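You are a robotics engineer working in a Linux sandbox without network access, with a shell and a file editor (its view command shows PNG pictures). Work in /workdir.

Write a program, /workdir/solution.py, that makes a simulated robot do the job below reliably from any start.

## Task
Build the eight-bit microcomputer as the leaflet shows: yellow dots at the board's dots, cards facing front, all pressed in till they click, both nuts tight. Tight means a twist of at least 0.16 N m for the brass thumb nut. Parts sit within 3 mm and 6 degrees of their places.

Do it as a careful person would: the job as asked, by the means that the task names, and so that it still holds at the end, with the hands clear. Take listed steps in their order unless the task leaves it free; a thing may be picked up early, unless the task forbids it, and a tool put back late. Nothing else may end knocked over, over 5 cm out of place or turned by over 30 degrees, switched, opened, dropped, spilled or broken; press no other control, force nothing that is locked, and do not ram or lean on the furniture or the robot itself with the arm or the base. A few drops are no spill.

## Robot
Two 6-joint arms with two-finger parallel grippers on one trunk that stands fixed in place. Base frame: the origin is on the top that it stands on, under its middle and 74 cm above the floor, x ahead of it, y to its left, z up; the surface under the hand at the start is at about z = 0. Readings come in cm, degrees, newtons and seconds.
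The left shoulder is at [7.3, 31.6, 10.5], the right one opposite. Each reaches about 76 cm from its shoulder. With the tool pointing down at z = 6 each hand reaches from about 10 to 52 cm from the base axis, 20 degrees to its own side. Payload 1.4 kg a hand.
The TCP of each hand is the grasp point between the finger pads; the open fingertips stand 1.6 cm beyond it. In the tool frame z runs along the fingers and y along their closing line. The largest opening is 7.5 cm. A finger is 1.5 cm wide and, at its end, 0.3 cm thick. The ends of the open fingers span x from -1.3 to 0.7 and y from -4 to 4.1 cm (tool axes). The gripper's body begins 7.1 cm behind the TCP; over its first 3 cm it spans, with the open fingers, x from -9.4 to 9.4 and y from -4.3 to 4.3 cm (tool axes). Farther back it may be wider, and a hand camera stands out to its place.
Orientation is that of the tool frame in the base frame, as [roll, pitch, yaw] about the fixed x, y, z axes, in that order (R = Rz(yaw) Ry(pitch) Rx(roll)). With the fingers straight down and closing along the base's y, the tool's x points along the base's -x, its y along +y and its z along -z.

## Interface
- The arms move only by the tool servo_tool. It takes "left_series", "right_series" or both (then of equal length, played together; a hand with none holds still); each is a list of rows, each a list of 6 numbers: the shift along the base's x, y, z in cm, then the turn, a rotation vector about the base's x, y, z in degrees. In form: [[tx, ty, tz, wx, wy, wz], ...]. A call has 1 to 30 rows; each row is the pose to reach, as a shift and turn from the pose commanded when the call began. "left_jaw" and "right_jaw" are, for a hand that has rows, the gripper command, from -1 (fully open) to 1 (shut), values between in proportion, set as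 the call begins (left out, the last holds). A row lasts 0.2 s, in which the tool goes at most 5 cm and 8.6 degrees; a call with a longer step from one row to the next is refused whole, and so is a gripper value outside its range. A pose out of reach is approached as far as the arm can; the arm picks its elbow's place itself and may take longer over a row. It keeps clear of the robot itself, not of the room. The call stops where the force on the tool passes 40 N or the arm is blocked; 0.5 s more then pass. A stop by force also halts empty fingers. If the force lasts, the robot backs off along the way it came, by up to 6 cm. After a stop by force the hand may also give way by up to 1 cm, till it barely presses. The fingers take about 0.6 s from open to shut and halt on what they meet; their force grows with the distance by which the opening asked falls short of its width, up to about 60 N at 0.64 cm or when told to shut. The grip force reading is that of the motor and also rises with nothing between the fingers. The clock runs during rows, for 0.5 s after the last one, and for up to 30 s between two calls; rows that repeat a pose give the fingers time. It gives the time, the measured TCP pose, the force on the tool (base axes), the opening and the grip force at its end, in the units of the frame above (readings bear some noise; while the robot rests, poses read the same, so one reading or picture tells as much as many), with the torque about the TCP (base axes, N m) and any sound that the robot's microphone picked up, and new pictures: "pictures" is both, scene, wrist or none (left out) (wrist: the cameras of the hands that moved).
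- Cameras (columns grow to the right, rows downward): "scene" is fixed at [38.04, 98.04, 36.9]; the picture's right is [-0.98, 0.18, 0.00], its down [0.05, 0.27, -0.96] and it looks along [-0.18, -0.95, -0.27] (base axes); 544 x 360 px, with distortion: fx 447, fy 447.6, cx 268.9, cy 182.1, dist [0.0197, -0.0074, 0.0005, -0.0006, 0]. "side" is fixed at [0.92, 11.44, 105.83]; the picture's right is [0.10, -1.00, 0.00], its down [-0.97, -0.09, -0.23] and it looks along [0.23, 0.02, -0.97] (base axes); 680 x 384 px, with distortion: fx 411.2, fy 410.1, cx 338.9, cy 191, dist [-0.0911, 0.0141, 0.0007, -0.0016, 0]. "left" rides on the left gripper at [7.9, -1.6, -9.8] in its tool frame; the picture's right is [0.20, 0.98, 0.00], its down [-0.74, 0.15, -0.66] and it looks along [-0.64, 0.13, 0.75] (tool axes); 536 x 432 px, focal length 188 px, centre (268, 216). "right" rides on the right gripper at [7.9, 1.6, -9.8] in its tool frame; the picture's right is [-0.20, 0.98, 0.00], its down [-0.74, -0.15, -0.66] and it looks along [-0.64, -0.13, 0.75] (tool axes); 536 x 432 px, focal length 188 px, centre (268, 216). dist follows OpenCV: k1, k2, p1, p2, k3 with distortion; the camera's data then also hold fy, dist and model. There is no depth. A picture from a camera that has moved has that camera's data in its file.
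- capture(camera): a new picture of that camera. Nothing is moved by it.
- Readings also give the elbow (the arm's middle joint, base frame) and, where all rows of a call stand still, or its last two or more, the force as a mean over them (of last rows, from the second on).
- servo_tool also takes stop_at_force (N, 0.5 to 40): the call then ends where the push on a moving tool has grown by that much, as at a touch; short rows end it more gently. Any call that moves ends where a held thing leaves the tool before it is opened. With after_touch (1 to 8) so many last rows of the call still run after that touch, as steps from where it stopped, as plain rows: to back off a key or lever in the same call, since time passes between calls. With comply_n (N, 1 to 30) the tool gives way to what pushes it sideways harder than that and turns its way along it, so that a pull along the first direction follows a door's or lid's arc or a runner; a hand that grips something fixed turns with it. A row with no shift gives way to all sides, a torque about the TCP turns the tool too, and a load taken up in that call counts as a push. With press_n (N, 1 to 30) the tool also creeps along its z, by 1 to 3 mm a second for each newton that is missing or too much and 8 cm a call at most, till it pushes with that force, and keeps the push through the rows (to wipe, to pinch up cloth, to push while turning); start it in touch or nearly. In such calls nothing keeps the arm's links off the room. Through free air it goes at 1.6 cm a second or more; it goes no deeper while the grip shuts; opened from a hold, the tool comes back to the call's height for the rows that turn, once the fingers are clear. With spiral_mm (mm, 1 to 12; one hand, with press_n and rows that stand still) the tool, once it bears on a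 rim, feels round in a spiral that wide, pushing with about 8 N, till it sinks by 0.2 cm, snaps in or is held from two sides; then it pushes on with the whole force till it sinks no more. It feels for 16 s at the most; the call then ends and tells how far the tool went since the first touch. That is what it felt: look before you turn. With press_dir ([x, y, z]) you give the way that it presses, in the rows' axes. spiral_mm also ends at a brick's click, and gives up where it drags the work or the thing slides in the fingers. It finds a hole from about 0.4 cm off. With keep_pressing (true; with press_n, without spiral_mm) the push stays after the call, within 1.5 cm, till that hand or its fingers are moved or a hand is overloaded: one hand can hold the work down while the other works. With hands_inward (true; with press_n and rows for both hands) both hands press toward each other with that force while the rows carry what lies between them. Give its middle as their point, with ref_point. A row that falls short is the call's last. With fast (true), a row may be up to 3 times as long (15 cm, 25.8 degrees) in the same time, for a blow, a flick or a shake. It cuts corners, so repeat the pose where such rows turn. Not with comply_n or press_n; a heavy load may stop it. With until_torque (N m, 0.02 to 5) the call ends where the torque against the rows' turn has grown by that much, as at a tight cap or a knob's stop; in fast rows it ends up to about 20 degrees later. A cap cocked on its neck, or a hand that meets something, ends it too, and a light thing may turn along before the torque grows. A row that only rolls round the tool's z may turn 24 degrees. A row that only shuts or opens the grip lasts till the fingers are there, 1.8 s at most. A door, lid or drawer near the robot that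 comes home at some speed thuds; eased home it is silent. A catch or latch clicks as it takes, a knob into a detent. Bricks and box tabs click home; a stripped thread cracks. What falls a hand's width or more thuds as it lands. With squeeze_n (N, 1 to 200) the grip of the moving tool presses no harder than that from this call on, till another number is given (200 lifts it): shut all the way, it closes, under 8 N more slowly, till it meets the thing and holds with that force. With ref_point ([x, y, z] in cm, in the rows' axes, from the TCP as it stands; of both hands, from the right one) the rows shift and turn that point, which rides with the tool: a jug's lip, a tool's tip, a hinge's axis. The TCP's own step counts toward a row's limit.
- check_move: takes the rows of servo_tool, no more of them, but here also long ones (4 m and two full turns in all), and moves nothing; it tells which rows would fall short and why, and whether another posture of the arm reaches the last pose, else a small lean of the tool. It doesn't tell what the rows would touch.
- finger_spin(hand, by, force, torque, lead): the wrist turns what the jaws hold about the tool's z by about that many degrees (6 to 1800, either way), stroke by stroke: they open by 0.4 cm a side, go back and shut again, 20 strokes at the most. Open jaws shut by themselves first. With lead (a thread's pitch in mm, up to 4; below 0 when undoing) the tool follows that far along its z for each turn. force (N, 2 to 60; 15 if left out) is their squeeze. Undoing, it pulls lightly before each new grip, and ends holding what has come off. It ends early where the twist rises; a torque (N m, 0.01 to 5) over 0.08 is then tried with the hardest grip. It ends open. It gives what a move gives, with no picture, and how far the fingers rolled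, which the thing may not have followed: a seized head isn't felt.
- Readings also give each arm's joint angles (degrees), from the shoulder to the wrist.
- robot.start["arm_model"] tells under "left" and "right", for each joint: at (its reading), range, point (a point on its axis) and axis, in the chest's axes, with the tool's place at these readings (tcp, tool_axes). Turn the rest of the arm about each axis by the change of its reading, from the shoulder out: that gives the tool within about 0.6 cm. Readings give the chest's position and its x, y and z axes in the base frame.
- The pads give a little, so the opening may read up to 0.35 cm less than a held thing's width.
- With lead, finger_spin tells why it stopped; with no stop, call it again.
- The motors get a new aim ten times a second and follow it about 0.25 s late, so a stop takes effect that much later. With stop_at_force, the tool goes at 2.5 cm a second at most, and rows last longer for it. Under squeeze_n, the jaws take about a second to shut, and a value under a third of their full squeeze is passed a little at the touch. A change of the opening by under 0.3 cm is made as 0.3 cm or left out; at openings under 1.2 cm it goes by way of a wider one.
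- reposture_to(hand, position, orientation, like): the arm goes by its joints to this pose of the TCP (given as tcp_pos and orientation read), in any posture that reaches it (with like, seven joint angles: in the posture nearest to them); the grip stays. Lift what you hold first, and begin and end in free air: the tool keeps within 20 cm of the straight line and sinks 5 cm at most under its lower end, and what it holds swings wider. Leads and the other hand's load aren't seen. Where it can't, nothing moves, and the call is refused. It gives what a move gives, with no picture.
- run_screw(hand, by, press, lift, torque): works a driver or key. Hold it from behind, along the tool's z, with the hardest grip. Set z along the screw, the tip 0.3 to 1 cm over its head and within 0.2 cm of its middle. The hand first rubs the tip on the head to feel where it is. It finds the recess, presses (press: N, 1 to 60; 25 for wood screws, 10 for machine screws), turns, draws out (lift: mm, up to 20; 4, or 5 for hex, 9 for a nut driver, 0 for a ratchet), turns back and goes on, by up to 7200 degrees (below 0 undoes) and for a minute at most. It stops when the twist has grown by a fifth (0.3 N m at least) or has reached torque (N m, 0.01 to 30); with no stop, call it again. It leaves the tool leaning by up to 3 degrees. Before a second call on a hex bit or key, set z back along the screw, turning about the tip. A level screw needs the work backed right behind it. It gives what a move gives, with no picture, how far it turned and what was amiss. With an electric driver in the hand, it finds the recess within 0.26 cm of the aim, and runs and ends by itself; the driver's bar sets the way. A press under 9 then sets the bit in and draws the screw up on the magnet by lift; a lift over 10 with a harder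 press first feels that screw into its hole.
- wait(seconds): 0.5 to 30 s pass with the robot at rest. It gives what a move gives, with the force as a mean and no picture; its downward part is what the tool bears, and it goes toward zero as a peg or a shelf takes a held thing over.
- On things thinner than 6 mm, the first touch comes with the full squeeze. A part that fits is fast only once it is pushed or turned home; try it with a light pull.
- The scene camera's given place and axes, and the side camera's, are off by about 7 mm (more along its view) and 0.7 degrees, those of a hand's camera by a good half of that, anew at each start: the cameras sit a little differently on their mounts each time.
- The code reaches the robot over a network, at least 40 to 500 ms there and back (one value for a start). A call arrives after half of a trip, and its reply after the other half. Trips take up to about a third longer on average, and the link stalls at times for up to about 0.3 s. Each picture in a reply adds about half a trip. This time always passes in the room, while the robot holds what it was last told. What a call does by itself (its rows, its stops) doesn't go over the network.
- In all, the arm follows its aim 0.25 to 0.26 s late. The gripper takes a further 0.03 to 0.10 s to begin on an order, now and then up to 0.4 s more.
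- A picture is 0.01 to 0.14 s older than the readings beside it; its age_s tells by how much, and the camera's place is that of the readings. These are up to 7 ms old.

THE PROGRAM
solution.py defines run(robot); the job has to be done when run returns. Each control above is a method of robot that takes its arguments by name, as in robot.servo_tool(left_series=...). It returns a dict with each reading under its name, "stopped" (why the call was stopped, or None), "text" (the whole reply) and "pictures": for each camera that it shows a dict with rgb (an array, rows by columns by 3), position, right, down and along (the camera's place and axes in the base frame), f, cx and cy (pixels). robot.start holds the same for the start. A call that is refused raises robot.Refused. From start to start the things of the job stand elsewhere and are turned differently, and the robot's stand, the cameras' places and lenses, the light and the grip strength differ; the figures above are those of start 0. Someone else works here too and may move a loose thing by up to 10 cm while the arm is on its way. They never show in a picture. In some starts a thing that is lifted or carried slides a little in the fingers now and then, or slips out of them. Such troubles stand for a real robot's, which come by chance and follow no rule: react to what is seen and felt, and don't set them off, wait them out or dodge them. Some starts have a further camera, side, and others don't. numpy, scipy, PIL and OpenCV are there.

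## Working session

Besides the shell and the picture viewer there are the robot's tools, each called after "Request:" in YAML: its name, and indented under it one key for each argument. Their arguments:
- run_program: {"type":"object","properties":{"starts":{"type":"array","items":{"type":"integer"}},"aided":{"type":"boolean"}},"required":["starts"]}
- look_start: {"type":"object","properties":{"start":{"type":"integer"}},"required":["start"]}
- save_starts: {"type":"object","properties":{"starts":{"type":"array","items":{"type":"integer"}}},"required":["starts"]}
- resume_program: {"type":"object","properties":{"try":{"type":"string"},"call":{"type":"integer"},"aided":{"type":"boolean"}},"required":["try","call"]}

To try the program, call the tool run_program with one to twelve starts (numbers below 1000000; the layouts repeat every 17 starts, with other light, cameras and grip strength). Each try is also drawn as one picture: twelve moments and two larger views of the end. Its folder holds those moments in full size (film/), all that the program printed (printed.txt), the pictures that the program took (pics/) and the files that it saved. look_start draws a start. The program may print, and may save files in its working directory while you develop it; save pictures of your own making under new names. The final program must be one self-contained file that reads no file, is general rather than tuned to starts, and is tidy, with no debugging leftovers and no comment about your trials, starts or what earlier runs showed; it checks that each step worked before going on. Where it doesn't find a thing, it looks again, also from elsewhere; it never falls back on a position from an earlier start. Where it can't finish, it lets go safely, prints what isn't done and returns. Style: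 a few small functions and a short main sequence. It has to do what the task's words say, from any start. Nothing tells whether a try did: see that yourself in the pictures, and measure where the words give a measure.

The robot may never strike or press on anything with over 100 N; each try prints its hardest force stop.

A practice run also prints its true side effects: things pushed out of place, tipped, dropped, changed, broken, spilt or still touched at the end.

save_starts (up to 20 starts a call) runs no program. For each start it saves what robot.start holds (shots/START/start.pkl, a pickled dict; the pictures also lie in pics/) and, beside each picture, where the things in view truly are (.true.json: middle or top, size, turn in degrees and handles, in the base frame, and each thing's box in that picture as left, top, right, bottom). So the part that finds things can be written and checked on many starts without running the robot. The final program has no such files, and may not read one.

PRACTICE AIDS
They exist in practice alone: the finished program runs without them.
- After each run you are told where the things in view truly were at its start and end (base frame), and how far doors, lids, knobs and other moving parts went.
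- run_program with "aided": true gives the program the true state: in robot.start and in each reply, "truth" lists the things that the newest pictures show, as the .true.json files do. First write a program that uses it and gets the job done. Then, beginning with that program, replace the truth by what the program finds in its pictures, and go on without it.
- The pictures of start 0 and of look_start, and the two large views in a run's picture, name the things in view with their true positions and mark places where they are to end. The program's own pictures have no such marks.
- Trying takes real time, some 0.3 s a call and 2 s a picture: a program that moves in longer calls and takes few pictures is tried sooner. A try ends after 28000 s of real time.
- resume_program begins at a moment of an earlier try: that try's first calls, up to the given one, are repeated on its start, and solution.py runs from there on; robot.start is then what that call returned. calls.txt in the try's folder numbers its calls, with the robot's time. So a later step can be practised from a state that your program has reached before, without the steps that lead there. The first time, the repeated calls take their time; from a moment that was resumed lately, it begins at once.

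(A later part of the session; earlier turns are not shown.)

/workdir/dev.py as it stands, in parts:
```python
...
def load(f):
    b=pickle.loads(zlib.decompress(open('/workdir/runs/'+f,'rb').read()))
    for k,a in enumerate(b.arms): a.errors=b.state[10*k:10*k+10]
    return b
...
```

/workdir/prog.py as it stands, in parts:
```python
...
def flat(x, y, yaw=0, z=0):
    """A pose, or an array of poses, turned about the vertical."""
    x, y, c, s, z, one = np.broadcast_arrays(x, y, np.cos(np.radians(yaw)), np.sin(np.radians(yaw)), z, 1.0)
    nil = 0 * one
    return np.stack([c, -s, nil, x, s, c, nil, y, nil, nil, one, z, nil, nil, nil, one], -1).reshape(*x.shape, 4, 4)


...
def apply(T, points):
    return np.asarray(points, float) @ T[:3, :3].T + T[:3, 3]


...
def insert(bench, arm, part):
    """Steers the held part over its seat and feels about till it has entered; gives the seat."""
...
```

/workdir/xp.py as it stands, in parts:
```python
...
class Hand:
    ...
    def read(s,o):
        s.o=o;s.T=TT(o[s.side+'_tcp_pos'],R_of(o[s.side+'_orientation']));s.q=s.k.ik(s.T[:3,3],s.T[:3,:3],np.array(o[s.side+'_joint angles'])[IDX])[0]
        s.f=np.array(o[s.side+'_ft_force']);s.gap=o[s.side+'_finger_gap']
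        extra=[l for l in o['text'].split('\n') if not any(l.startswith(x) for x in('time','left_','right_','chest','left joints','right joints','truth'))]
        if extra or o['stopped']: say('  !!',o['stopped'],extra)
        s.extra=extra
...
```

```bash
cd /workdir; f=runs/033_start132/log.txt; n=$(grep -n "FIT back nut" $f | head -1 | cut -d: -f1); grep -n "FIT\|SETBACK" $f | tail -12; awk -v n=$n 'NR>=n' $f | grep -v "see board" | cut -c1-190 | head -150
```

```text
953:[1426] FIT front nut real 2926 cpu 195
957:[1434] SETBACK the front nut is not where it should be
968:[1457] FIT front nut real 2999 cpu 207
975:[1466] SETBACK the front nut is not where it should be
981:[1474] FIT front nut real 3026 cpu 212
985:[1483] SETBACK the front nut is not where it should be
991:[1494] FIT front nut real 3066 cpu 218
995:[1502] SETBACK the front nut is not where it should be
1001:[1511] FIT front nut real 3098 cpu 224
1005:[1520] SETBACK the front nut is not where it should be
1011:[1530] FIT front nut real 3136 cpu 230
1015:[1535] SETBACK the front nut is not where it should be
[968] FIT back nut real 1620 cpu 151
[972]  plan back nut right tilt 20 [ -1.21  21.85 100.98  58.3   71.41 -90.03] None 8.0s
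[976]     see tray  w 0.32 q 0.37 3 [-0.44 -0.05 -0.1  -0.56 -0.19 -0.66]
[976]     see back nut  w 0.24 q 0.29 [-0.09  0.04  0.   -0.  ]
[977]  grip
[979]     see tray  w 0.30 q 0.30  [-0.08  0.03 -0.04 -0.07 -0.25 -0.25]
[979]     see back nut  w 0.24 q 0.25 [-0.03 -0.01 -0.   -0.  ]
[980]    settle 1 [ 0.05  0.03 -0.13] [0.04 0.21 0.07] bias [0. 0. 0. 0. 0. 0.]
[981]   height 0.06
[985]    settle 4 [ 0.04 -0.08 -0.04] [-0.04  0.01  0.07] bias [-0.18 -0.35  0.14  0.34 -0.27 -0.21]
[986]     see back nut  w 0.21 q 0.26 [ 0.19  0.   -0.   -0.  ]
[987]    settle 1 [ 0.03 -0.03  0.1 ] [ 0.21  0.01 -0.03] bias [-0.18 -0.35  0.14  0.34 -0.27 -0.21]
[988]     see back nut  w 0.20 q 0.22 [ 0.01  0.06 -0.   -0.  ]
[990]    grip 2.27 59.9
[991]  insert
[994]     held w 0.41 q 0.45 moved 0.13 rel [ -0.32   0.01   3.28 120.93] true [ -0.32   0.03   3.1  -59.     1.  ]
[994]  gauge
[999]     held w 0.44 q 0.49 moved 0.01 rel [ -0.21  -2.72   1.11 120.  ] true [ -0.21  -2.67   1.   -60.     1.  ]
[1001]    settle 2 [ 0.06 -0.    0.04] [-0.19 -0.21 -0.14] bias [-0.19 -0.35  0.43 -0.19  0.13 -0.19]
[1002]     held w 0.46 q 0.48 moved 0.01 rel [  0.25  -2.58   0.66 119.88] true [  0.2   -2.49   0.5  -60.     0.  ]
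[1005]    settle 3 [ 0.01 -0.01  0.  ] [ 0.12 -0.13  0.09] bias [-0.05 -0.34  0.63 -0.22  0.3  -0.13]
[1006]     held w 0.41 q 0.37 moved 0.02 rel [  0.02  -2.77   0.53 119.78] true [ -0.01  -2.68   0.4  -60.     1.  ]
[1008]    push 2 [4.7 4.6 2.9] [ 0.03 -0.05 -0.01]
[1009]     held w 0.31 q 0.26 moved 0.10 rel [  0.11  -2.92   0.1  119.74] true [ -0.01  -2.78   0.   -60.     1.  ]
[1009]   landed [ 0.  -2.8  0. ] miss [ 0.11 -0.12  0.1 ] true [ -0.01  -2.78   0.   -60.     1.  ]
[1009]   height -0.10
[1013]     held w 0.44 q 0.48 moved 0.12 rel [ -0.15   0.07   1.91 119.87] true [ -0.12   0.03   1.9  -60.     0.  ]
[1022]    settle 9 [-0.04 -0.01 -0.07] [0.05 0.13 0.08] bias [-0.12 -0.46  0.69 -0.34  0.09 -0.05]
[1023]     held w 0.45 q 0.44 moved 0.01 rel [  0.19   0.11   0.93 119.73] true [  0.19   0.11   0.9  -60.     1.  ]
[1024]    settle 1 [-0.01 -0.02 -0.1 ] [0.03 0.2  0.1 ] bias [-0.12 -0.46  0.69 -0.34  0.09 -0.05]
[1025]     held w 0.43 q 0.41 moved 0.01 rel [  0.02  -0.06   1.   119.84] true [  0.08  -0.08   1.   -60.     1.  ]
[1027]    push 2 [2.1 1.7 0.5] [-0.   -0.01 -0.04]
[1028]     held w 0.40 q 0.38 moved 0.04 rel [  0.04   0.03   0.51 119.42] true [ -0.02   0.02   0.5  -60.     0.  ]
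[1028]   landed [0.  0.  0.8] miss [ 0.04  0.03 -0.29] true [ -0.02   0.02   0.5  -60.     0.  ]
[1031]  tighten
[1034]    hindrance left [-41.93  45.38  43.6   76.74  69.99 -57.02] 18 every row is in reach
[1035]    hindrance right [ 34.32  46.34  42.45  79.69  69.37 -61.43] 18 every row is in reach
[1036]    hindrance right [ 34.32  46.34  42.45  79.69  69.37 -61.43] 18 every row is in reach
[1037]    hindrance left [-43.92  44.64  45.75  76.55  63.84 -64.63] 18 every row is in reach
[1038]    hindrance right [ 32.29  46.17  43.53  80.31  63.29 -69.21] 27 every row is in reach
[1039]    hindrance right [ 32.29  46.17  43.53  80.31  63.29 -69.21] 27 every row is in reach
[1040]    hindrance left [-45.94  46.67  43.12  80.12  57.71 -72.92] 18 every row is in reach
[1041]    hindrance left [-39.92  47.01  40.16  77.16  77.21 -43.63] 18 every row is in reach
[1042]    hindrance right [ 36.37  47.21  40.45  79.09  76.53 -47.87] 18 every row is in reach
[1043]    hindrance right [ 36.37  47.21  40.45  79.09  76.53 -47.87] 18 every row is in reach
[1044]    hindrance right [ 30.46  43.58  49.31  76.27  58.24 -70.32] 9 every row is in reach
[1045]    hindrance right [ 30.46  43.58  49.31  76.27  58.24 -70.32] 9 every row is in reach
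[1046]    hindrance left [-41.93  45.38  43.6   76.74  69.99 -57.02] 18 every row is in reach
[1047]    hindrance left [-39.92  47.01  40.16  77.16  77.21 -43.63] 18 every row is in reach
[1048]    hindrance left [-43.92  44.64  45.75  76.55  63.84 -64.63] 18 every row is in reach
[1049]    hindrance left [-45.94  46.67  43.12  80.12  57.71 -72.92] 18 every row is in reach
[1050]    hindrance left [-41.93  45.38  43.6   76.74  69.99 -57.02] 18 every row is in reach
[1054]    hindrance left [-34.23  47.36  39.84  79.93 114.81  66.08] 27 every row is in reach
[1054]  strokes left 126 tilt 25
[1060]    settle 2 [-0.05 -0.03 -0.09] [-0.04  0.12  0.22] bias [-0.38 -0.1  -0.14  0.57 -0.34 -0.34]
[1063]    grip 2.23 45.6
[1065]    turn 0.06 [ 0.26  2.27 -3.21  2.3  -0.76  1.67] 2.23
[1069]   stroke False 120
[1070]    settle 1 [-0.07 -0.04  0.14] [-0.07  0.02  0.18] bias [-0.38 -0.1  -0.14  0.57 -0.34 -0.34]
[1073]    grip 2.23 46.0
[1075]    turn 0.05 [ 0.46  1.6  -2.09  1.54 -0.4   1.9 ] 2.23
[1079]   stroke False 240
[1082]    settle 3 [ 0.07  0.02 -0.04] [-0.04  0.12 -0.08] bias [-0.22 -0.14 -0.16  0.43 -0.14 -0.32]
[1085]    grip 2.23 45.2
[1087]    turn 0.08 [ 0.41  1.43 -2.3   1.39  0.05  1.5 ] 2.23
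[1091]   stroke False 360
[1095]    settle 4 [-0.07  0.05  0.13] [ 0.07 -0.08  0.01] bias [-0.29 -0.2  -0.28  0.41 -0.36 -0.34]
[1098]    grip 2.23 47.3
[1100]    turn 0.06 [ 0.17  1.68 -1.64  0.78 -0.22  1.43] 2.23
[1104]   stroke False 480
[1105]    settle 1 [ 0.04 -0.01  0.19] [ 0.21 -0.03 -0.07] bias [-0.29 -0.2  -0.28  0.41 -0.36 -0.34]
[1108]    grip 2.23 45.9
[1110]    turn 0.07 [ 0.33  1.19 -1.62  0.74  0.13  1.39] 2.23
[1114]   stroke False 600
[1117]    settle 3 [-0.03  0.04 -0.11] [-0.21  0.03  0.32] bias [-0.24 -0.21  0.11  0.17 -0.32 -0.18]
[1120]    grip 2.23 45.7
[1122]    turn 0.1 [ 0.3   1.5  -2.27  1.3  -0.01  1.44] 2.23
[1126]   stroke False 720
[1127]    settle 1 [ 0.01  0.07 -0.04] [-0.06  0.04  0.07] bias [-0.24 -0.21  0.11  0.17 -0.32 -0.18]
[1130]    grip 2.23 45.9
[1132]    turn 0.05 [ 0.27  1.58 -2.2   1.34 -0.17  1.4 ] 2.23
[1136]   stroke False 840
[1139]    settle 3 [ 0.05  0.05 -0.09] [-0.17  0.02 -0.1 ] bias [-0.3  -0.26 -0.08  0.49 -0.39 -0.43]
[1142]    grip 2.23 44.8
[1144]    turn 0.05 [ 0.33  1.05 -1.02  0.32  0.04  1.17] 2.23
[1148]   stroke False 960
[1150]    settle 2 [-0.04 -0.03 -0.18] [-0.03  0.06  0.07] bias [-0.39 -0.19  0.3   0.09 -0.36 -0.41]
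[1153]    grip 2.23 47.1
[1155]    turn 0.05 [ 0.3   1.81 -2.33  1.51 -0.55  1.52] 2.23
[1159]   stroke False 1080
[1160]    settle 1 [-0.08 -0.04  0.1 ] [-0.04 -0.12  0.12] bias [-0.39 -0.19  0.3   0.09 -0.36 -0.41]
[1163]    grip 2.23 46.0
[1165]    turn 0.04 [ 0.42  0.73 -0.71  0.27  0.01  1.31] 2.23
[1169]   stroke False 1200
[1170]    settle 1 [ 0.01 -0.02 -0.09] [ 0.01 -0.07 -0.14] bias [-0.39 -0.19  0.3   0.09 -0.36 -0.41]
[1173]    grip 2.23 45.6
[1175]    turn 0.07 [ 0.4   1.6  -1.81  1.14 -0.08  1.45] 2.23
[1179]   stroke False 1320
[1183]    settle 4 [-0.02  0.02  0.11] [0.05 0.05 0.07] bias [-0.31 -0.   -0.51  0.64 -0.24 -0.37]
[1186]    grip 2.23 46.6
[1188]    turn 0.09 [ 0.26  1.6  -2.79  1.72 -0.14  1.4 ] 2.23
[1192]   stroke False 1440
[1193]    settle 1 [-0.03 -0.08  0.13] [ 0.05  0.14 -0.04] bias [-0.31 -0.   -0.51  0.64 -0.24 -0.37]
[1196]    grip 2.23 45.4
[1198]    turn 0.05 [ 0.43  0.67 -0.85  0.52 -0.01  1.34] 2.23
[1202]   stroke False 1560
[1203]    settle 1 [-0.05 -0.09  0.07] [0.19 0.11 0.  ] bias [-0.31 -0.   -0.51  0.64 -0.24 -0.37]
[1206]    grip 2.23 46.9
[1208]    turn 0.04 [ 0.37  1.28 -2.1   1.34 -0.16  1.23] 2.23
[1212]   stroke False 1680
[1215]    settle 3 [-0.01  0.04 -0.24] [-0.09  0.1   0.07] bias [-0.32 -0.14  0.07  0.23 -0.43 -0.35]
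[1218]    grip 2.23 45.8
[1220]    turn 0.06 [ 0.31  1.41 -1.86  1.02  0.05  1.32] 2.23
[1224]   stroke False 1800
[1227]    settle 3 [-0.04  0.02 -0.18] [-0.18  0.08 -0.08] bias [-0.38 -0.03 -0.13  0.29 -0.48 -0.49]
[1230]    grip 2.23 46.3
[1232]    turn 0.07 [ 0.42  1.64 -2.68  1.86 -0.01  1.68] 2.23
[1236]   stroke False 1920
[1237]    settle 1 [-0.   0.  -0.1] [ 0.04 -0.   -0.01] bias [-0.38 -0.03 -0.13  0.29 -0.48 -0.49]
[1240]    grip 2.23 45.2
[1242]    turn 0.08 [ 0.22  1.52 -2.26  1.26 -0.25  1.2 ] 2.23
[1246]   stroke False 2040
[1247]    settle 1 [-0.01 -0.03 -0.17] [ 0.01  0.01 -0.08] bias [-0.38 -0.03 -0.13  0.29 -0.48 -0.49]
[1250]    grip 2.23 45.4
[1252]    turn 0.12 [ 0.28  1.61 -2.62  1.56  0.01  1.53] 2.23
[1256]   stroke False 2160
[1257]    settle 1 [ 0.04 -0.09 -0.08] [-0.01 -0.06 -0.04] bias [-0.38 -0.03 -0.13  0.29 -0.48 -0.49]
[1260]    grip 2.23 45.5
[1261]   !! stopped in row 14 (left hand): the torque grew by the amount asked; the commanded pose is now the measured one []
[1261]    turn -0.07 [0. 0. 0. 0. 0. 0.] 2.23
[1262]    turn 0.4 [ 0.49 -1.93  0.91  0.93  1.38  3.57] 2.23
[1263]    turn 0.5 [ 0.51 -1.69  0.48  0.04  1.55  4.19] 2.23
[1266]   stroke True 2208
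[1267]    settle 1 [ 0.01 -0.07  0.02] [-0.4  -0.18 -0.8 ] bias [-0.38 -0.03 -0.13  0.29 -0.48 -0.49]
[1270]    grip 2.27 48.0
[1271]   !! stopped in row 3 (left hand): the torque grew by the amount asked; the commanded pose is now the measured one []
[1271]    turn -0.14 [0. 0. 0. 0. 0. 0.] 2.27
[1272]    turn 0.41 [ 0.24 -2.22  1.61 -1.74  0.95  3.86] 2.27
[1273]    turn 0.41 [ 0.22 -2.73  2.56 -2.12  1.11  3.45] 2.27
[1274]    turn 0.35 [ 0.25 -2.43  1.99 -1.38  1.34  3.54] 2.23
[1275]    turn 0.59 [ 0.3  -2.13  1.4  -0.78  1.61  4.43] 2.23
[1278]   stroke True 2232
[1279] FIT front nut real 2598 cpu 168
[1283]  plan front nut right tilt 5 [ -1.17  22.   103.14  55.05  95.95 -88.89] None 6.7s
[1287]     see tray  w 0.38 q 0.30 3 [0.17 0.03 0.12 0.73 1.2  0.62]
[1287]     see front nut  w 0.27 q 0.26 [-0.32  0.06 -0.    0.  ]
[1288]  grip
[1290]     see tray  w 0.36 q 0.32  [ 0.04  0.03  0.   -0.09 -0.25 -0.19]
[1290]     see front nut  w 0.34 q 0.27 [ 0.   -0.02 -0.    0.  ]
[1291]    settle 1 [ 0.09  0.02 -0.12] [ 0.33 -0.21  0.13] bias [-0.12 -0.46  0.69 -0.34  0.09 -0.05]
```

```bash
cd /workdir; cat src/f_survey.py | head -120; cat smoke.py | head -80; cat stub.py build.sh
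```

```text
# ---------------------------------------------------------------- finding things

PLAIN = {"board": 0.22, "tray": 0.34, "rack": 0.17, "bar": 0.29}
ROUGH = (2, 2, 1.5, 3, 3, 5)
OVER_TRAY = [(0, -6, 0), (0, 6, 0), (-4, 10, 0), (4, -10, 0), (4, 10, 0), (-4, -10, 0), (0, 0, 0)]


def look_from(bench, arm, T):
    """Takes a picture with the tool at T; the result is the arm as it stood then."""
    bench.travel(arm, np.clip(arm.solve(T), LOWEST + 2, HIGHEST - 2))
    arm.snap()
    return copy(arm)


def look_around(bench, arm):
    return [look_from(bench, arm, flat(*SHOULDERS[arm.side][:2], swing * np.sign(SHOULDERS[arm.side][1])) @ pose([21, 0, 17], [0, 170, 0]))
            for swing in (-75, -40, -5, 30)]


def look_toward(bench, point, height=17, aside=0):
    """Takes a picture with the nearer arm that has a point in the middle of its free rows."""
    arm = min(bench.arms, key=lambda arm: norm(point[:2] - SHOULDERS[arm.side][:2]))
    x, y = point[:2] - SHOULDERS[arm.side][:2]
    stances = grid(np.arange(19, 39, 1.5), [height, height - 4], range(165, 201, 5))
    tools = flat(*SHOULDERS[arm.side][:2], np.degrees(np.arctan2(y, x)) + aside) @ [
        pose([radius, 0, z], [0, pitch, 0]) for radius, z, pitch in stances]
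    rows = pixels(inv(tools @ arm.mount)[:, :3] @ [*point, 1])[:, 1]
    costs = np.abs(rows - 125) + 5 * (height - stances[:, 1]) + 0.5 * np.abs(stances[:, 2] - 170) + 0.2 * arm.strain(tools, 0)
    for T in tools[np.argsort(costs)]:
        if bench.clearance(arm, arm.solve(T), arm.gap) > 1.5:
            return look_from(bench, arm, T)
    raise Setback("the %s arm finds no place to look from" % arm.side)


def in_view(view, places, within=44):
    seen = apply(inv(view.camera), places[:, :3, 3])
    return (np.abs(pixels(seen) - [268, 130]) < [268, 145]).all(1) & (norm(seen, axis=1) < within) & (seen[:, 2] > 5)


def guesses(bench, thing, views):
    """Where the views suggest that a stand or the bar lies, the likeliest place first."""
    spots = grid(np.arange(5, 56, 1.2), np.arange(-50, 66, 1.2), [0.3])
    spots = spots[bench.distance(spots, [thing] + [part for part in bench.parts if part.host is thing]) > 0]
    places = flat(spots[:, :1], spots[:, 1:2], np.arange(0, 360 if thing is bench.board else 180, 7.5)).reshape(-1, 4, 4)
    scores = np.zeros(len(places))
    for view in views:
        seen = np.flatnonzero(in_view(view, places))
        alike = thing.likeness(view.image, view.hidden(), inv(view.camera) @ places[seen], TABLE, 0.6)
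        if thing not in bench.stands:
            alike = by_edges(bench, view, thing, places[seen], alike)
        scores[seen] = np.maximum(scores[seen], alike)
    return places[promising(scores, places[:, :2, 3], 3, 9)]


def by_edges(bench, view, thing, places, alike):
    """Colour alone does not tell the bar from other pale strips, so the best places are rated by their edges too."""
    scores = np.zeros(len(places))
    for k in promising(alike, places[:, :2, 3], 20, 2.5):
        scores[k] = best(bench.sight(view, thing, places[k:k + 1], (2, 2, 0.5, 1, 1, 5))).worth
    return scores


def sort_cards(view, rack, inertia=0):
    """Tells by their colours in which slots the cards stand; with inertia, only a plain view moves them."""
    cards = [card for card in rack.cards if card.host in (None, rack)]
    scores = np.log(rack.tabs(view.image, view.hidden(), inv(view.camera) @ rack.pose[None])[..., 0])
    if inertia:
        scores += inertia * (np.abs(rack.slots[:, 1, 3] - [[card.local[1, 3]] for card in cards]) < 1)
    for card, slot in zip(cards, linear_sum_assignment(-scores)[1]):
        card.host, card.local = rack, rack.slots[slot]


def line_up(bench, view, guess):
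    """The rack's best fit about a guess that may be out by a slot; the cards are sorted to suit it."""
    rack, fits = bench.rack, []
    for T in guess @ flat(0, [0, -4.2, 4.2]):
        for _ in range(2):
            rack.put(T)
            sort_cards(view, rack)
            fits += bench.sight(view, rack, around(T, 1.2, 0.6, steps(4, 4)), ROUGH, reaches=WIDEST)
            T = fits[-1].pose
    rack.put(best(fits).pose)
    sort_cards(view, rack)
    return best(fits)


def facing(view, card):
    """Evidence that a card's chips are on the side where they are thought to be; below 0 if they are on the other."""
    T = inv(view.camera) @ card.pose
    eye = unit(inv(T)[:3, 3] - [0, 0, 4])
    uv = pixels(apply(T, grid([-2.9, 2.9], [0.2 * np.sign(eye[1])], [3.8, 5.6])))[None]
    if not 0.35 < abs(eye[1]) < 0.8 or card.colour[0] < 100 or sample(view.hidden(), uv).any() or (uv < 0).any():
        return 0
    chips, bare = tones(sample(view.image, uv))[0].reshape(2, 2, 3).transpose(1, 0, 2)
    return -eye[1] * (norm(bare - chips, axis=1).mean() - 0.35)


def confirm(bench, thing, guess):
    """Looks closely at a guess, again where that puts the thing elsewhere; true if it is plainly there."""
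    for _ in range(3):
        view = look_toward(bench, guess[:3, 3])
        places = around(guess, 9, 0.75, steps(174 if thing is bench.board else 90, 6))
        unread = thing is bench.rack and thing.home is None
        if unread:
            thing.put(places[thing.likeness(view.image, view.hidden(), inv(view.camera) @ places).argmax()])
            sort_cards(view, thing)
        fit = best(bench.sight(view, thing, places, ROUGH, 5, reaches=WIDEST))
        if unread:
            fit = line_up(bench, view, flat(*fit.pose[:2, 3], yaw_of(fit.pose)))
        if fit.worth < PLAIN[thing.name] / 2:
            break
        near = norm(fit.pose[:2, 3] - guess[:2, 3]) < 4
        guess = flat(*fit.pose[:2, 3], yaw_of(fit.pose))
        if near and (fit.worth > PLAIN[thing.name] or thing is bench.board and fit.quality > CLEAR):
            thing.put(fit.pose if thing in bench.stands else guess)
            if thing in bench.stands:
                bench.see_stand(view, thing, 1)
            return view


# kinematic fake robot: catches Python errors in the main flow. usage: smoke.py LAYOUT [p_fail]
import os,sys;os.makedirs('/tmp/smoke',exist_ok=True);os.chdir('/tmp/smoke');sys.path.insert(0,'/workdir')
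import dev,prog,random,glob
from dev import *
from PIL import Image
lay=int(sys.argv[1]);PF=float(sys.argv[2]) if len(sys.argv)>2 else 0
class Fake:
    class Refused(Exception): pass
    def __init__(s):
        s.q={k:PARKED[k].copy() for k in PARKED};s.cmd={k:chain(k,s.q[k])[-1] for k in s.q};s.gap=dict(left=7.5,right=7.5);s._n=1;s.tw=0;s.start=s.reply()
    def reply(s,text='',stopped=None):
        o=dict(text=text,stopped=stopped,time=0);s._n+=1
        for k in s.q:
            T=chain(k,s.q[k])[-1];o|={k+'_tcp_pos':T[:3,3],k+'_orientation':Rotation.from_matrix(T[:3,:3]).as_euler('xyz',True),k+'_finger_gap':s.gap[k],k+'_ft_force':[0,0,0],k+'_wrist_torque':[0,0,s.tw],k+'_finger_force':0}
        return o
    def check_move(s,**k): return s.reply()
    def reposture_to(s,hand,**k): s.cmd[hand]=chain(hand,s.q[hand])[-1];return s.reply()
    def capture(s,camera): return s.reply()|dict(pictures={camera:dict(rgb=np.array(Image.open('/workdir/start0/pics/000_%s.png'%camera).convert('RGB')))})
    def servo_tool(s,**k):
        side='left' if 'left_series' in k else 'right';rows=np.array(k[side+'_series']);b=BENCH[0];arm=b.arms[side=='right'];p=arm.work;text=''
        assert len(rows)<=30
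        d=np.diff(np.vstack([np.zeros(6),rows]),axis=0);assert norm(d[:,:3],axis=1).max()<5
        T=pose(turn=rows[-1,3:])@s.cmd[side];T[:3,3]=s.cmd[side][:3,3]+rows[-1,:3];s.cmd[side]=T
        e=joints_for(side,T)-DROOP;st=[f.name for f in traceback.extract_stack()];s.q[side]=q=s.q[side] if 'push' in st else np.clip(s.q[side],e-FRICTION,e+FRICTION)
        P=arm.tool_at(q);low=0
        if arm.held:
            rel=(inv(b.board.pose@p.seat)@P@p.local)[:3,3]
            if 'gauge' in st: low=p.depth+p.rest[2]-rel[2]
            elif 'insert' in st or 'place' in st: low=(0 if p.kind=='bar' else p.depth-.3)-rel[2]
            elif 'set_down' in st: low=(.8 if p.kind=='card' else 0)-(P@p.local)[2,3]
        elif 'feel_ground' in st: low=p.pose[2,3]-apply(P,FINGERTIP)[2]
        if low>0: s.q[side]=arm.solve(up(low)@P)
        if 'press_home' in st and random.random()<.2: text='heard: click'
        if side+'_jaw' in k: s.gap[side]=3.75*(1-k[side+'_jaw']) or p.width
        s.tw=.5*('stroke' in st and p.turned>2100)
        if p and random.random()<PF: return s.reply('',random.choice(['stopped by force','held thing left the tool']))
        return s.reply(text)
real=prog.survey
def survey(b):
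    BENCH[0]=b
    try: real(b) if len(sys.argv)>3 else [prog.look_around(b,a) for a in b.arms]
    except Setback as e: print('survey',e)
    cheat(b,lay);b.rack.home=b.rack.pose
prog.survey=survey
Bench.see_stand=Bench.see_part=lambda *a:True;Bench.see_held=lambda *a:None;prog.sort_cards=lambda *a:None;dev.save=lambda b:None
if len(sys.argv)<4:
    prog.confirm=lambda b,t,g:prog.look_toward(b,g[:3,3])
    def loose(b,parts,points):
        for p in parts:
            prog.look_toward(b,points[0],12)
            if p.host is None and p.source: p.host,p.local=p.source
    prog.find_loose=loose
r=Fake();prog.run(r);print('calls',r._n,[p.name for p in BENCH[0].parts if not p.done]);os.system('grep SETBACK log.txt | cut -d" " -f3- | sort | uniq -c')
import sys; sys.path.insert(0,'/workdir')
from dev import *
def run(robot):
  try: prog.run(robot)
  except Exception: say(traceback.format_exc());print('crash')
  finally: finish()
#!/bin/sh
cd /workdir; cat src/*.py > prog.py
```

```bash
cd /workdir; f=runs/033_start132/log.txt; awk '/^\[12(8[5-9]|9.)\]|^\[13[0-9][0-9]\]/' $f | grep -v "hindrance" | cut -c1-170 | head -90
```

```text
[1287]     see tray  w 0.38 q 0.30 3 [0.17 0.03 0.12 0.73 1.2  0.62]
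[1287]     see front nut  w 0.27 q 0.26 [-0.32  0.06 -0.    0.  ]
[1288]  grip
[1290]     see tray  w 0.36 q 0.32  [ 0.04  0.03  0.   -0.09 -0.25 -0.19]
[1290]     see front nut  w 0.34 q 0.27 [ 0.   -0.02 -0.    0.  ]
[1291]    settle 1 [ 0.09  0.02 -0.12] [ 0.33 -0.21  0.13] bias [-0.12 -0.46  0.69 -0.34  0.09 -0.05]
[1292]   height 0.15
[1293]    settle 1 [ 0.03 -0.   -0.01] [ 0.35 -0.11 -0.06] bias [-0.12 -0.46  0.69 -0.34  0.09 -0.05]
[1294]     see front nut  w 0.24 q 0.23 [ 0.01 -0.05 -0.    0.  ]
[1296]    grip 2.27 60.1
[1297]  insert
[1300]     see board  w 0.23 q 0.34 3 [-0.13  0.11  0.08  0.27  1.31 -0.09]
[1300]     held w 0.17 q 0.23 moved 0.00 rel [  -0.31   -0.29    3.19 -104.69] true [-0.41 -0.47  3.1  75.    1.  ]
[1300]  gauge
[1305]     see board  w 0.24 q 0.36  [-0.01  0.01  0.01  0.06  0.08 -0.04]
[1305]     held w 0.21 q 0.24 moved 0.01 rel [  -0.27    2.91    1.49 -104.79] true [-0.3   2.72  1.4  75.    1.  ]
[1308]    settle 3 [-0.05 -0.   -0.06] [ 0.12 -0.07  0.03] bias [ 0.12 -0.48  0.39  0.09  0.35  0.  ]
[1309]     see board  w 0.24 q 0.37  [-0.01 -0.07 -0.08 -0.13 -0.08 -0.03]
[1309]     held w 0.21 q 0.31 moved 0.00 rel [   0.03    2.79    0.62 -104.99] true [ 0.    2.61  0.5  75.    0.  ]
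[1311]    push 2 [1.  1.3 5. ] [ 0.06 -0.06  0.02]
[1312]     see board  w 0.24 q 0.36  [ 0.08  0.02  0.   -0.03 -0.   -0.16]
[1312]     held w 0.25 q 0.39 moved 0.00 rel [   0.01    2.8     0.12 -105.03] true [-0.1   2.62  0.   75.    0.  ]
[1312]   landed [0.  2.8 0. ] miss [0.01 0.   0.12] true [-0.1   2.62  0.   75.    0.  ]
[1312]   height -0.12
[1316]     see board  w 0.24 q 0.36  [-0.07  0.02  0.08  0.14 -0.    0.06]
[1316]     held w 0.16 q 0.23 moved 0.01 rel [   0.06    0.02    2.03 -104.99] true [ 0.01 -0.09  2.   75.    0.  ]
[1318]    settle 2 [-0.02 -0.02 -0.03] [-0.28  0.06  0.03] bias [0.04 0.33 0.18 0.38 0.63 0.1 ]
[1319]     see board  w 0.23 q 0.36  [-0.02  0.03  0.01  0.01  0.05  0.09]
[1319]     held w 0.18 q 0.29 moved 0.01 rel [   0.02   -0.03    1.06 -105.13] true [ 0.   -0.19  1.   75.    0.  ]
[1321]    push 2 [-0.3  0.3  4.1] [ 0.05 -0.08 -0.07]
[1322]     see board  w 0.23 q 0.36  [ 0.09 -0.01 -0.11 -0.2  -0.01 -0.18]
[1322]     held w 0.18 q 0.29 moved 0.01 rel [   0.03    0.06    0.49 -105.23] true [ 0.11 -0.09  0.5  75.    0.  ]
[1322]   landed [0.  0.  0.8] miss [ 0.03  0.06 -0.31] true [ 0.11 -0.09  0.5  75.    0.  ]
[1325]  tighten
[1344]  strokes left 222 tilt 5
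[1348]     see board  w 0.17 q 0.37 3 [ 0.42 -0.19  0.17 -0.44 -0.84  0.38]
[1350]    settle 2 [-0.07 -0.04  0.1 ] [-0.07  0.13 -0.09] bias [-0.26 -0.61  1.35 -0.81  0.05  0.52]
[1351]     see board  w 0.16 q 0.36  [ 0.03  0.17  0.15 -0.07 -0.28  0.25]
[1353]    grip 2.23 47.1
[1357]    turn 0.05 [-0.28 -0.84  0.22  0.83  0.5   1.52] 2.23
[1363]   stroke False 216
[1365]    settle 2 [ 0.05  0.09 -0.  ] [-0.05 -0.14  0.06] bias [-0.15 -0.41  0.98 -0.51 -0.19  0.77]
[1366]     see board  w 0.17 q 0.35  [ 0.02  0.03  0.01 -0.   -0.07  0.04]
[1368]    grip 0.4 59.8
[1368] SETBACK the front nut is not on its stud
[1368]  recover
[1373]  locate
[1378]     see board  w 0.26 q 0.33 3 [-0.42 -0.03 -0.32  0.6   0.94 -0.62]
[1378]     see front nut  w 0.16 q 0.24 [-0.52 -1.1   0.16  0.  ]
[1378]   by_seat True [-0.52 -1.1   0.56  0.    0.    0.  ]
[1378] FIT front nut real 2817 cpu 179
[1382]  plan front nut left tilt 5 [ -46.35   14.22   92.25   70.66   96.81 -106.13] None 8.9s
[1386]     see board  w 0.23 q 0.40 3 [ 0.51 -0.18  0.28 -0.65 -0.79  0.37]
[1386]     see front nut NOT w 0.07 q 0.17 [ 0. -0.  0. -0.]
[1386] SETBACK the front nut is not where it should be
[1386]  recover
[1390]  locate
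[1395]     see board  w 0.26 q 0.35 3 [-0.45  0.19 -0.28  0.63  0.64 -0.33]
[1395]     see front nut  w 0.15 q 0.23 [-0.57 -1.07  0.05 -0.  ]
[1395]   by_seat True [-0.57 -1.07  0.45  0.    0.   -0.  ]
[1395] FIT front nut real 2859 cpu 185
[1397]  plan front nut right tilt 5 [ 45.53  16.18  89.62  73.31  86.64 103.38] None 2.9s
```

```bash
cd /workdir; cat > nutz.py <<'E'
# nut's true pose relative to its seat in every capture from the last landing on
import sys,pickle,glob,re,numpy as np
sys.path.insert(0,'/workdir')
from prog import *
np.set_printoptions(precision=2,suppress=True,linewidth=200)
for d in sys.argv[1:]:
    try: D=pickle.load(open(d+'/data.pkl','rb'))
    except Exception as e: continue
    log=open(d+'/log.txt').read()
    T=[int(x) for x in re.findall(r'\[(\d+)\]  tighten',log)]
    S=re.findall(r'\[(\d+)\]  strokes (.*)',log)
    F=re.findall(r'\[(\d+)\] FIT (.*?) real',log)
    for t in T:
        name=[n for k,n in F if int(k)<=t][-1];y=8.2 if 'back' in name else -8.2
        out=[]
        for s in D['snaps']:
            if s['n']<t-4 or not s['truth']: continue
            B=[x for x in s['truth'] if 'main' in x['name']];N=[x for x in s['truth'] if 'nut' in x['name']]
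            if not B or not N: continue
            Sx=flat(*B[0]['centre'][:2],B[0]['yaw'])@flat(-6.2,y,0,9)
            c=min(N,key=lambda t:norm(t['centre'][:2]-Sx[:2,3]))
            p=apply(inv(Sx),[*c['centre'][:2],c['foot_top_z'][0]])
            out.append('%d:(%.2f %.2f %.1f y%d t%d)'%(s['n']-t,*p,c['yaw'],c['tilt']))
            if len(out)>5: break
        print(d[-3:],name[:5],[s for k,s in S if int(k)>=t][:1],*out)
E
python nutz.py runs/033_* runs/030_*
```

```text
120 back  ['left 222 tilt 5'] -3:(-0.04 -0.02 0.5 y-124 t0) 14:(-0.04 -0.02 0.5 y-124 t0) 18:(-0.04 -0.02 0.5 y-124 t0) 32:(-0.04 -0.02 0.4 y23 t0) 46:(-0.04 -0.02 0.4 y169 t0) 60:(-0.04 -0.02 0.3 y-46 t0)
120 front ['left 222 tilt 0'] -3:(0.02 -0.03 0.5 y132 t0) 14:(0.02 -0.03 0.5 y132 t0) 18:(0.02 -0.03 0.5 y132 t0) 32:(0.02 -0.03 0.4 y-81 t0) 47:(0.02 -0.03 0.4 y67 t0) 64:(0.02 -0.03 0.3 y-147 t0)
123 back  ['left 222 tilt 0'] -3:(0.09 0.03 0.5 y173 t0) 12:(0.09 0.03 0.5 y173 t0) 15:(0.09 0.03 0.5 y173 t0) 29:(0.09 0.03 0.4 y-42 t0) 43:(0.09 0.03 0.4 y102 t0) 57:(0.09 0.03 0.3 y-116 t0)
123 front ['left 222 tilt 0'] -3:(0.15 -0.02 0.5 y-66 t0) 12:(0.15 -0.02 0.5 y-66 t0) 15:(0.15 -0.02 0.5 y-66 t0) 29:(0.05 -0.01 0.4 y79 t0) 43:(0.05 -0.01 0.4 y-134 t0) 57:(0.05 -0.01 0.3 y12 t0)
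124 back  ['left 222 tilt 0'] -3:(-0.02 -0.08 0.5 y-42 t0) 12:(-0.02 -0.08 0.5 y-42 t0) 15:(-0.02 -0.08 0.5 y-42 t0) 29:(-0.02 -0.08 0.4 y103 t0) 45:(-0.02 -0.08 0.4 y-113 t0) 59:(-0.02 -0.08 0.3 y29 t0)
124 front ['left 156 tilt 0'] -3:(0.05 -0.09 0.5 y-104 t0) 35:(0.05 -0.09 0.5 y-104 t0) 39:(0.05 -0.09 0.5 y-104 t0) 51:(0.05 -0.09 0.5 y109 t0) 63:(0.05 -0.09 0.4 y-40 t0) 78:(0.05 -0.09 0.4 y171 t0)
125 back  ['left 222 tilt 0'] -3:(0.00 0.00 0.5 y-60 t0) 11:(0.00 0.00 0.5 y-60 t0) 13:(0.00 0.00 0.5 y-60 t0) 27:(0.00 0.00 0.4 y86 t0) 41:(0.00 0.00 0.4 y-127 t0) 56:(0.00 0.00 0.3 y18 t0)
125 front ['left 222 tilt 0'] -3:(0.00 -0.10 0.5 y165 t0) 11:(0.00 -0.10 0.5 y165 t0) 13:(0.00 -0.10 0.5 y165 t0) 29:(0.10 -0.10 0.4 y-49 t0) 43:(0.10 -0.10 0.4 y97 t0) 57:(0.10 -0.10 0.3 y-119 t0)
126 back  ['left 222 tilt 5'] -3:(-0.09 0.07 0.5 y59 t0) 13:(-0.09 0.07 0.5 y59 t0) 16:(-0.09 0.07 0.5 y59 t0) 28:(-0.01 -0.05 0.5 y-21 t0) 42:(-0.01 -0.05 0.4 y122 t0) 58:(-0.01 -0.05 0.4 y-91 t0)
126 front ['left 222 tilt 0'] -3:(0.12 -0.07 0.5 y-71 t0) 12:(0.12 -0.07 0.5 y-71 t0) 14:(0.12 -0.07 0.5 y-71 t0) 28:(0.12 -0.07 0.4 y74 t0) 42:(0.12 -0.07 0.4 y-141 t0) 56:(0.12 -0.07 0.3 y2 t0)
127 back  ['left 222 tilt 0'] -3:(0.10 0.10 0.6 y1 t1) 13:(0.00 0.00 0.5 y1 t0) 17:(0.00 0.00 0.5 y1 t0) 31:(0.00 0.00 0.4 y145 t0) 46:(0.00 0.00 0.4 y-73 t0) 61:(0.00 -0.10 0.3 y73 t0)
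127 front ['left 222 tilt 0'] -3:(0.00 0.00 0.5 y16 t0) 16:(0.00 16.40 0.0 y-48 t0) 20:(0.00 16.40 0.0 y-48 t0) 30:(0.00 16.40 0.0 y-48 t0) 32:(0.00 16.40 0.0 y-48 t0) 34:(0.00 16.40 0.0 y-48 t0)
128 back  ['left 144 tilt 25'] -3:(-0.06 0.01 0.5 y47 t0) 13:(-0.06 0.01 0.5 y47 t0) 21:(-0.06 0.01 0.5 y47 t0) 26:(-0.06 0.01 0.5 y47 t0) 29:(-0.06 0.01 0.5 y47 t0) 37:(-0.06 0.01 0.5 y47 t0)
129 back  ['left 222 tilt 5'] -3:(0.02 -0.07 0.5 y154 t0) 11:(0.02 -0.07 0.5 y154 t0) 13:(0.02 -0.07 0.5 y154 t0) 27:(0.02 -0.07 0.4 y-63 t0) 42:(0.02 -0.07 0.4 y80 t0) 56:(0.02 -0.07 0.3 y-134 t0)
129 front ['left 222 tilt 0'] -3:(0.06 0.01 0.5 y-87 t0) 11:(0.06 0.01 0.5 y-87 t0) 14:(0.06 0.01 0.5 y-87 t0) 28:(0.06 0.01 0.4 y56 t0) 42:(0.06 0.01 0.4 y-161 t0) 56:(0.06 0.01 0.3 y-14 t0)
132 back  ['left 126 tilt 25'] -3:(-0.02 0.02 0.5 y-148 t0) 27:(-0.02 0.02 0.5 y-148 t0) 30:(-0.02 0.02 0.5 y-148 t0) 40:(-0.02 0.02 0.5 y91 t0) 52:(-0.02 0.02 0.4 y-28 t0) 65:(-0.02 0.02 0.4 y-146 t0)
132 front ['left 222 tilt 5'] -3:(0.11 -0.09 0.5 y-13 t0) 23:(0.11 -0.09 0.5 y-13 t0) 26:(0.11 -0.09 0.5 y-13 t0) 41:(-0.46 0.73 -0.5 y144 t90) 53:(-4.05 1.35 -7.8 y-179 t143) 61:(-4.05 1.35 -7.8 y-179 t143)
133 back  ['right 222 tilt 0'] -3:(-0.04 0.04 0.5 y-124 t0) 12:(-0.04 0.04 0.5 y-124 t0) 15:(-0.04 0.04 0.5 y-124 t0) 31:(-0.04 0.04 0.4 y22 t0) 45:(-0.04 0.04 0.4 y168 t0) 59:(-0.04 0.04 0.3 y-48 t0)
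133 front ['right 156 tilt 35'] -3:(0.03 0.03 0.5 y-139 t0) 25:(0.03 0.03 0.5 y-139 t0) 28:(0.03 0.03 0.5 y-139 t0) 40:(0.03 0.03 0.5 y70 t0) 53:(0.03 0.03 0.4 y-80 t0) 65:(0.03 0.03 0.4 y130 t0)
135 back  ['left 222 tilt 0'] -3:(-0.00 0.02 0.5 y142 t0) 14:(-0.00 0.02 0.5 y142 t0) 16:(-0.00 0.02 0.5 y142 t0) 30:(-0.00 0.02 0.4 y-74 t0) 44:(-0.00 0.02 0.4 y69 t0) 58:(-0.00 0.02 0.3 y-148 t0)
135 front ['right 222 tilt 0'] -3:(-0.03 0.05 0.5 y-128 t0) 12:(-0.03 0.05 0.5 y-128 t0) 14:(-0.03 0.05 0.5 y-128 t0) 60:(-0.03 0.05 0.4 y16 t0) 75:(-0.03 0.05 0.4 y164 t0) 90:(-0.03 0.05 0.3 y-49 t0)
102 back  ['left 144 tilt 15'] -3:(-0.06 -0.09 0.5 y-14 t0) 9:(-0.06 -0.09 0.5 y-14 t0) 15:(-0.06 -0.09 0.5 y-14 t0) 25:(-0.06 -0.09 0.5 y-154 t0) 35:(-0.06 -0.09 0.4 y68 t0) 48:(-0.06 -0.09 0.4 y-69 t0)
102 front ['left 222 tilt 0'] -3:(0.05 -0.09 0.5 y93 t0) 13:(0.05 -0.09 0.5 y93 t0) 20:(0.05 -0.09 0.5 y93 t0) 34:(0.05 -0.09 0.4 y-122 t0) 48:(0.05 -0.09 0.4 y21 t0) 62:(0.05 -0.09 0.3 y167 t0)
103 back  ['left 222 tilt 5'] -3:(-0.04 -0.02 0.5 y-138 t0) 14:(-0.04 -0.02 0.5 y-138 t0) 18:(-0.04 -0.02 0.5 y-138 t0) 32:(-0.04 -0.02 0.4 y6 t0) 47:(-0.04 -0.02 0.4 y149 t0) 61:(-0.04 -0.02 0.3 y-67 t0)
103 front ['left 222 tilt 0'] -3:(0.02 -0.03 0.5 y102 t0) 14:(0.02 -0.03 0.5 y102 t0) 20:(0.02 -0.03 0.5 y102 t0) 34:(0.02 -0.03 0.4 y-111 t0) 48:(0.02 -0.03 0.4 y34 t0) 64:(0.02 -0.03 0.3 y180 t0)
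104 back  ['left 222 tilt 5'] -3:(-0.10 0.00 0.5 y90 t0) 13:(-0.10 0.00 0.5 y90 t0) 16:(-0.10 0.00 0.5 y90 t0) 31:(-0.10 0.00 0.4 y-126 t0) 46:(-0.10 0.00 0.4 y18 t0) 60:(-0.10 0.00 0.3 y163 t0)
104 front ['left 222 tilt 0'] -3:(0.00 -0.00 0.5 y16 t0) 12:(0.00 -0.00 0.5 y16 t0) 16:(0.00 -0.00 0.5 y16 t0) 30:(0.00 -0.00 0.4 y161 t0) 45:(0.00 -0.00 0.4 y-54 t0) 59:(0.00 -0.00 0.3 y89 t0)
105 back  ['left 222 tilt 0'] -3:(-0.03 0.04 0.5 y-114 t0) 14:(-0.03 0.04 0.5 y-114 t0) 18:(-0.03 0.04 0.5 y-114 t0) 32:(-0.03 0.04 0.4 y33 t0) 47:(-0.03 0.04 0.4 y178 t0) 62:(-0.03 0.04 0.3 y-38 t0)
105 front ['right 222 tilt 0'] -3:(-0.07 -0.01 0.5 y-130 t0) 12:(-0.07 -0.01 0.5 y-130 t0) 15:(-0.07 -0.01 0.5 y-130 t0) 29:(-0.05 -0.11 0.4 y14 t0) 43:(-0.05 -0.11 0.4 y157 t0) 57:(-0.07 -0.01 0.3 y-60 t0)
107 back  ['left 222 tilt 0'] -3:(-0.02 -0.08 0.5 y-43 t0) 12:(-0.02 -0.08 0.5 y-43 t0) 14:(-0.02 -0.08 0.5 y-43 t0) 29:(-0.02 -0.08 0.4 y102 t0) 44:(-0.02 -0.08 0.4 y-113 t0) 58:(-0.02 -0.08 0.3 y30 t0)
107 front ['left 156 tilt 0'] -3:(0.01 0.01 0.5 y-103 t0) 13:(0.01 0.01 0.5 y-103 t0) 18:(0.01 0.01 0.5 y-103 t0) 30:(0.01 0.01 0.5 y108 t0) 42:(0.01 0.01 0.4 y-42 t0) 54:(0.01 0.01 0.4 y170 t0)
108 back  ['left 222 tilt 0'] -3:(0.00 0.00 0.5 y-120 t0) 14:(0.00 0.00 0.5 y-120 t0) 20:(0.00 0.00 0.5 y-120 t0) 36:(0.00 0.00 0.4 y27 t0) 52:(0.00 0.00 0.4 y174 t0) 66:(0.00 0.00 0.3 y-41 t0)
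108 front ['left 222 tilt 0'] -3:(0.00 0.00 0.5 y15 t0) 12:(0.00 0.00 0.5 y16 t0) 15:(0.00 0.00 0.5 y16 t0) 28:(0.00 0.00 0.4 y162 t0) 41:(0.00 0.00 0.4 y-52 t0) 56:(0.00 0.00 0.3 y92 t0)
109 back  ['left 222 tilt 0'] -3:(-0.11 -0.03 0.5 y60 t0) 12:(-0.11 -0.03 0.5 y60 t0) 14:(-0.11 -0.03 0.5 y60 t0) 28:(-0.11 -0.03 0.4 y-154 t0) 42:(-0.01 -0.05 0.4 y-9 t0) 56:(-0.09 0.07 0.3 y135 t0)
109 front ['left 222 tilt 0'] -3:(0.02 -0.05 0.5 y14 t0) 12:(0.02 -0.05 0.5 y14 t0) 14:(0.02 -0.05 0.5 y14 t0) 28:(0.02 -0.05 0.4 y159 t0) 43:(0.04 0.05 0.4 y-58 t0) 57:(0.04 0.05 0.3 y85 t0)
113 back  ['left 222 tilt 5'] -3:(0.05 0.05 0.5 y-47 t0) 11:(0.05 0.05 0.5 y-47 t0) 13:(0.05 0.05 0.5 y-47 t0) 27:(0.05 0.05 0.4 y97 t0) 41:(0.05 0.05 0.4 y-119 t0) 55:(0.05 0.05 0.3 y23 t0)
113 front ['left 222 tilt 0'] -3:(-0.09 -0.01 0.5 y72 t0) 12:(-0.09 -0.01 0.5 y73 t0) 15:(-0.09 -0.01 0.5 y73 t0) 31:(-0.09 -0.01 0.4 y-142 t0) 45:(-0.09 -0.01 0.4 y3 t0) 59:(-0.04 0.08 0.3 y147 t0)
114 back  ['left 120 tilt 20'] -3:(-0.06 -0.06 0.6 y-168 t1) 12:(-0.06 -0.06 0.5 y-168 t0) 14:(-0.06 -0.06 0.5 y-168 t0) 24:(-0.06 -0.06 0.5 y78 t0) 34:(-0.06 -0.06 0.4 y-36 t0) 44:(-0.06 -0.06 0.4 y-150 t0)
114 front ['right 222 tilt 0'] -3:(0.03 0.03 0.5 y116 t0) 14:(0.03 0.03 0.5 y116 t0) 17:(0.03 0.03 0.5 y116 t0) 31:(0.03 0.03 0.4 y-99 t0) 47:(0.03 0.03 0.4 y45 t0) 61:(0.03 0.03 0.3 y-173 t0)
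117 back  ['left 222 tilt 0'] -3:(-0.02 0.02 0.5 y-64 t0) 11:(-0.02 0.02 0.5 y-64 t0) 13:(-0.02 0.02 0.5 y-64 t0) 27:(-0.02 0.02 0.4 y81 t0) 70:(0.08 0.06 0.4 y-130 t0) 84:(0.11 -0.04 0.3 y16 t0)
117 front ['left 222 tilt 0'] -3:(0.02 0.04 0.5 y-6 t0) 12:(0.02 0.04 0.5 y-5 t0) 15:(0.02 0.04 0.5 y-5 t0) 29:(0.02 0.04 0.4 y140 t0) 43:(0.02 0.04 0.4 y-77 t0) 59:(-0.01 0.14 0.3 y67 t0)
118 back  ['left 222 tilt 0'] -3:(-0.00 0.02 0.5 y142 t0) 14:(-0.00 0.02 0.5 y142 t0) 16:(-0.00 0.02 0.5 y142 t0) 30:(-0.00 0.02 0.4 y-74 t0) 44:(-0.00 0.02 0.4 y70 t0) 58:(-0.00 0.02 0.3 y-148 t0)
118 front ['right 222 tilt 0'] -3:(-0.03 0.05 0.5 y-128 t0) 12:(-0.03 0.05 0.5 y-128 t0) 14:(-0.03 0.05 0.5 y-128 t0) 28:(-0.03 0.05 0.4 y15 t0) 42:(-0.03 0.05 0.4 y161 t0) 56:(-0.03 0.05 0.3 y-53 t0)
```

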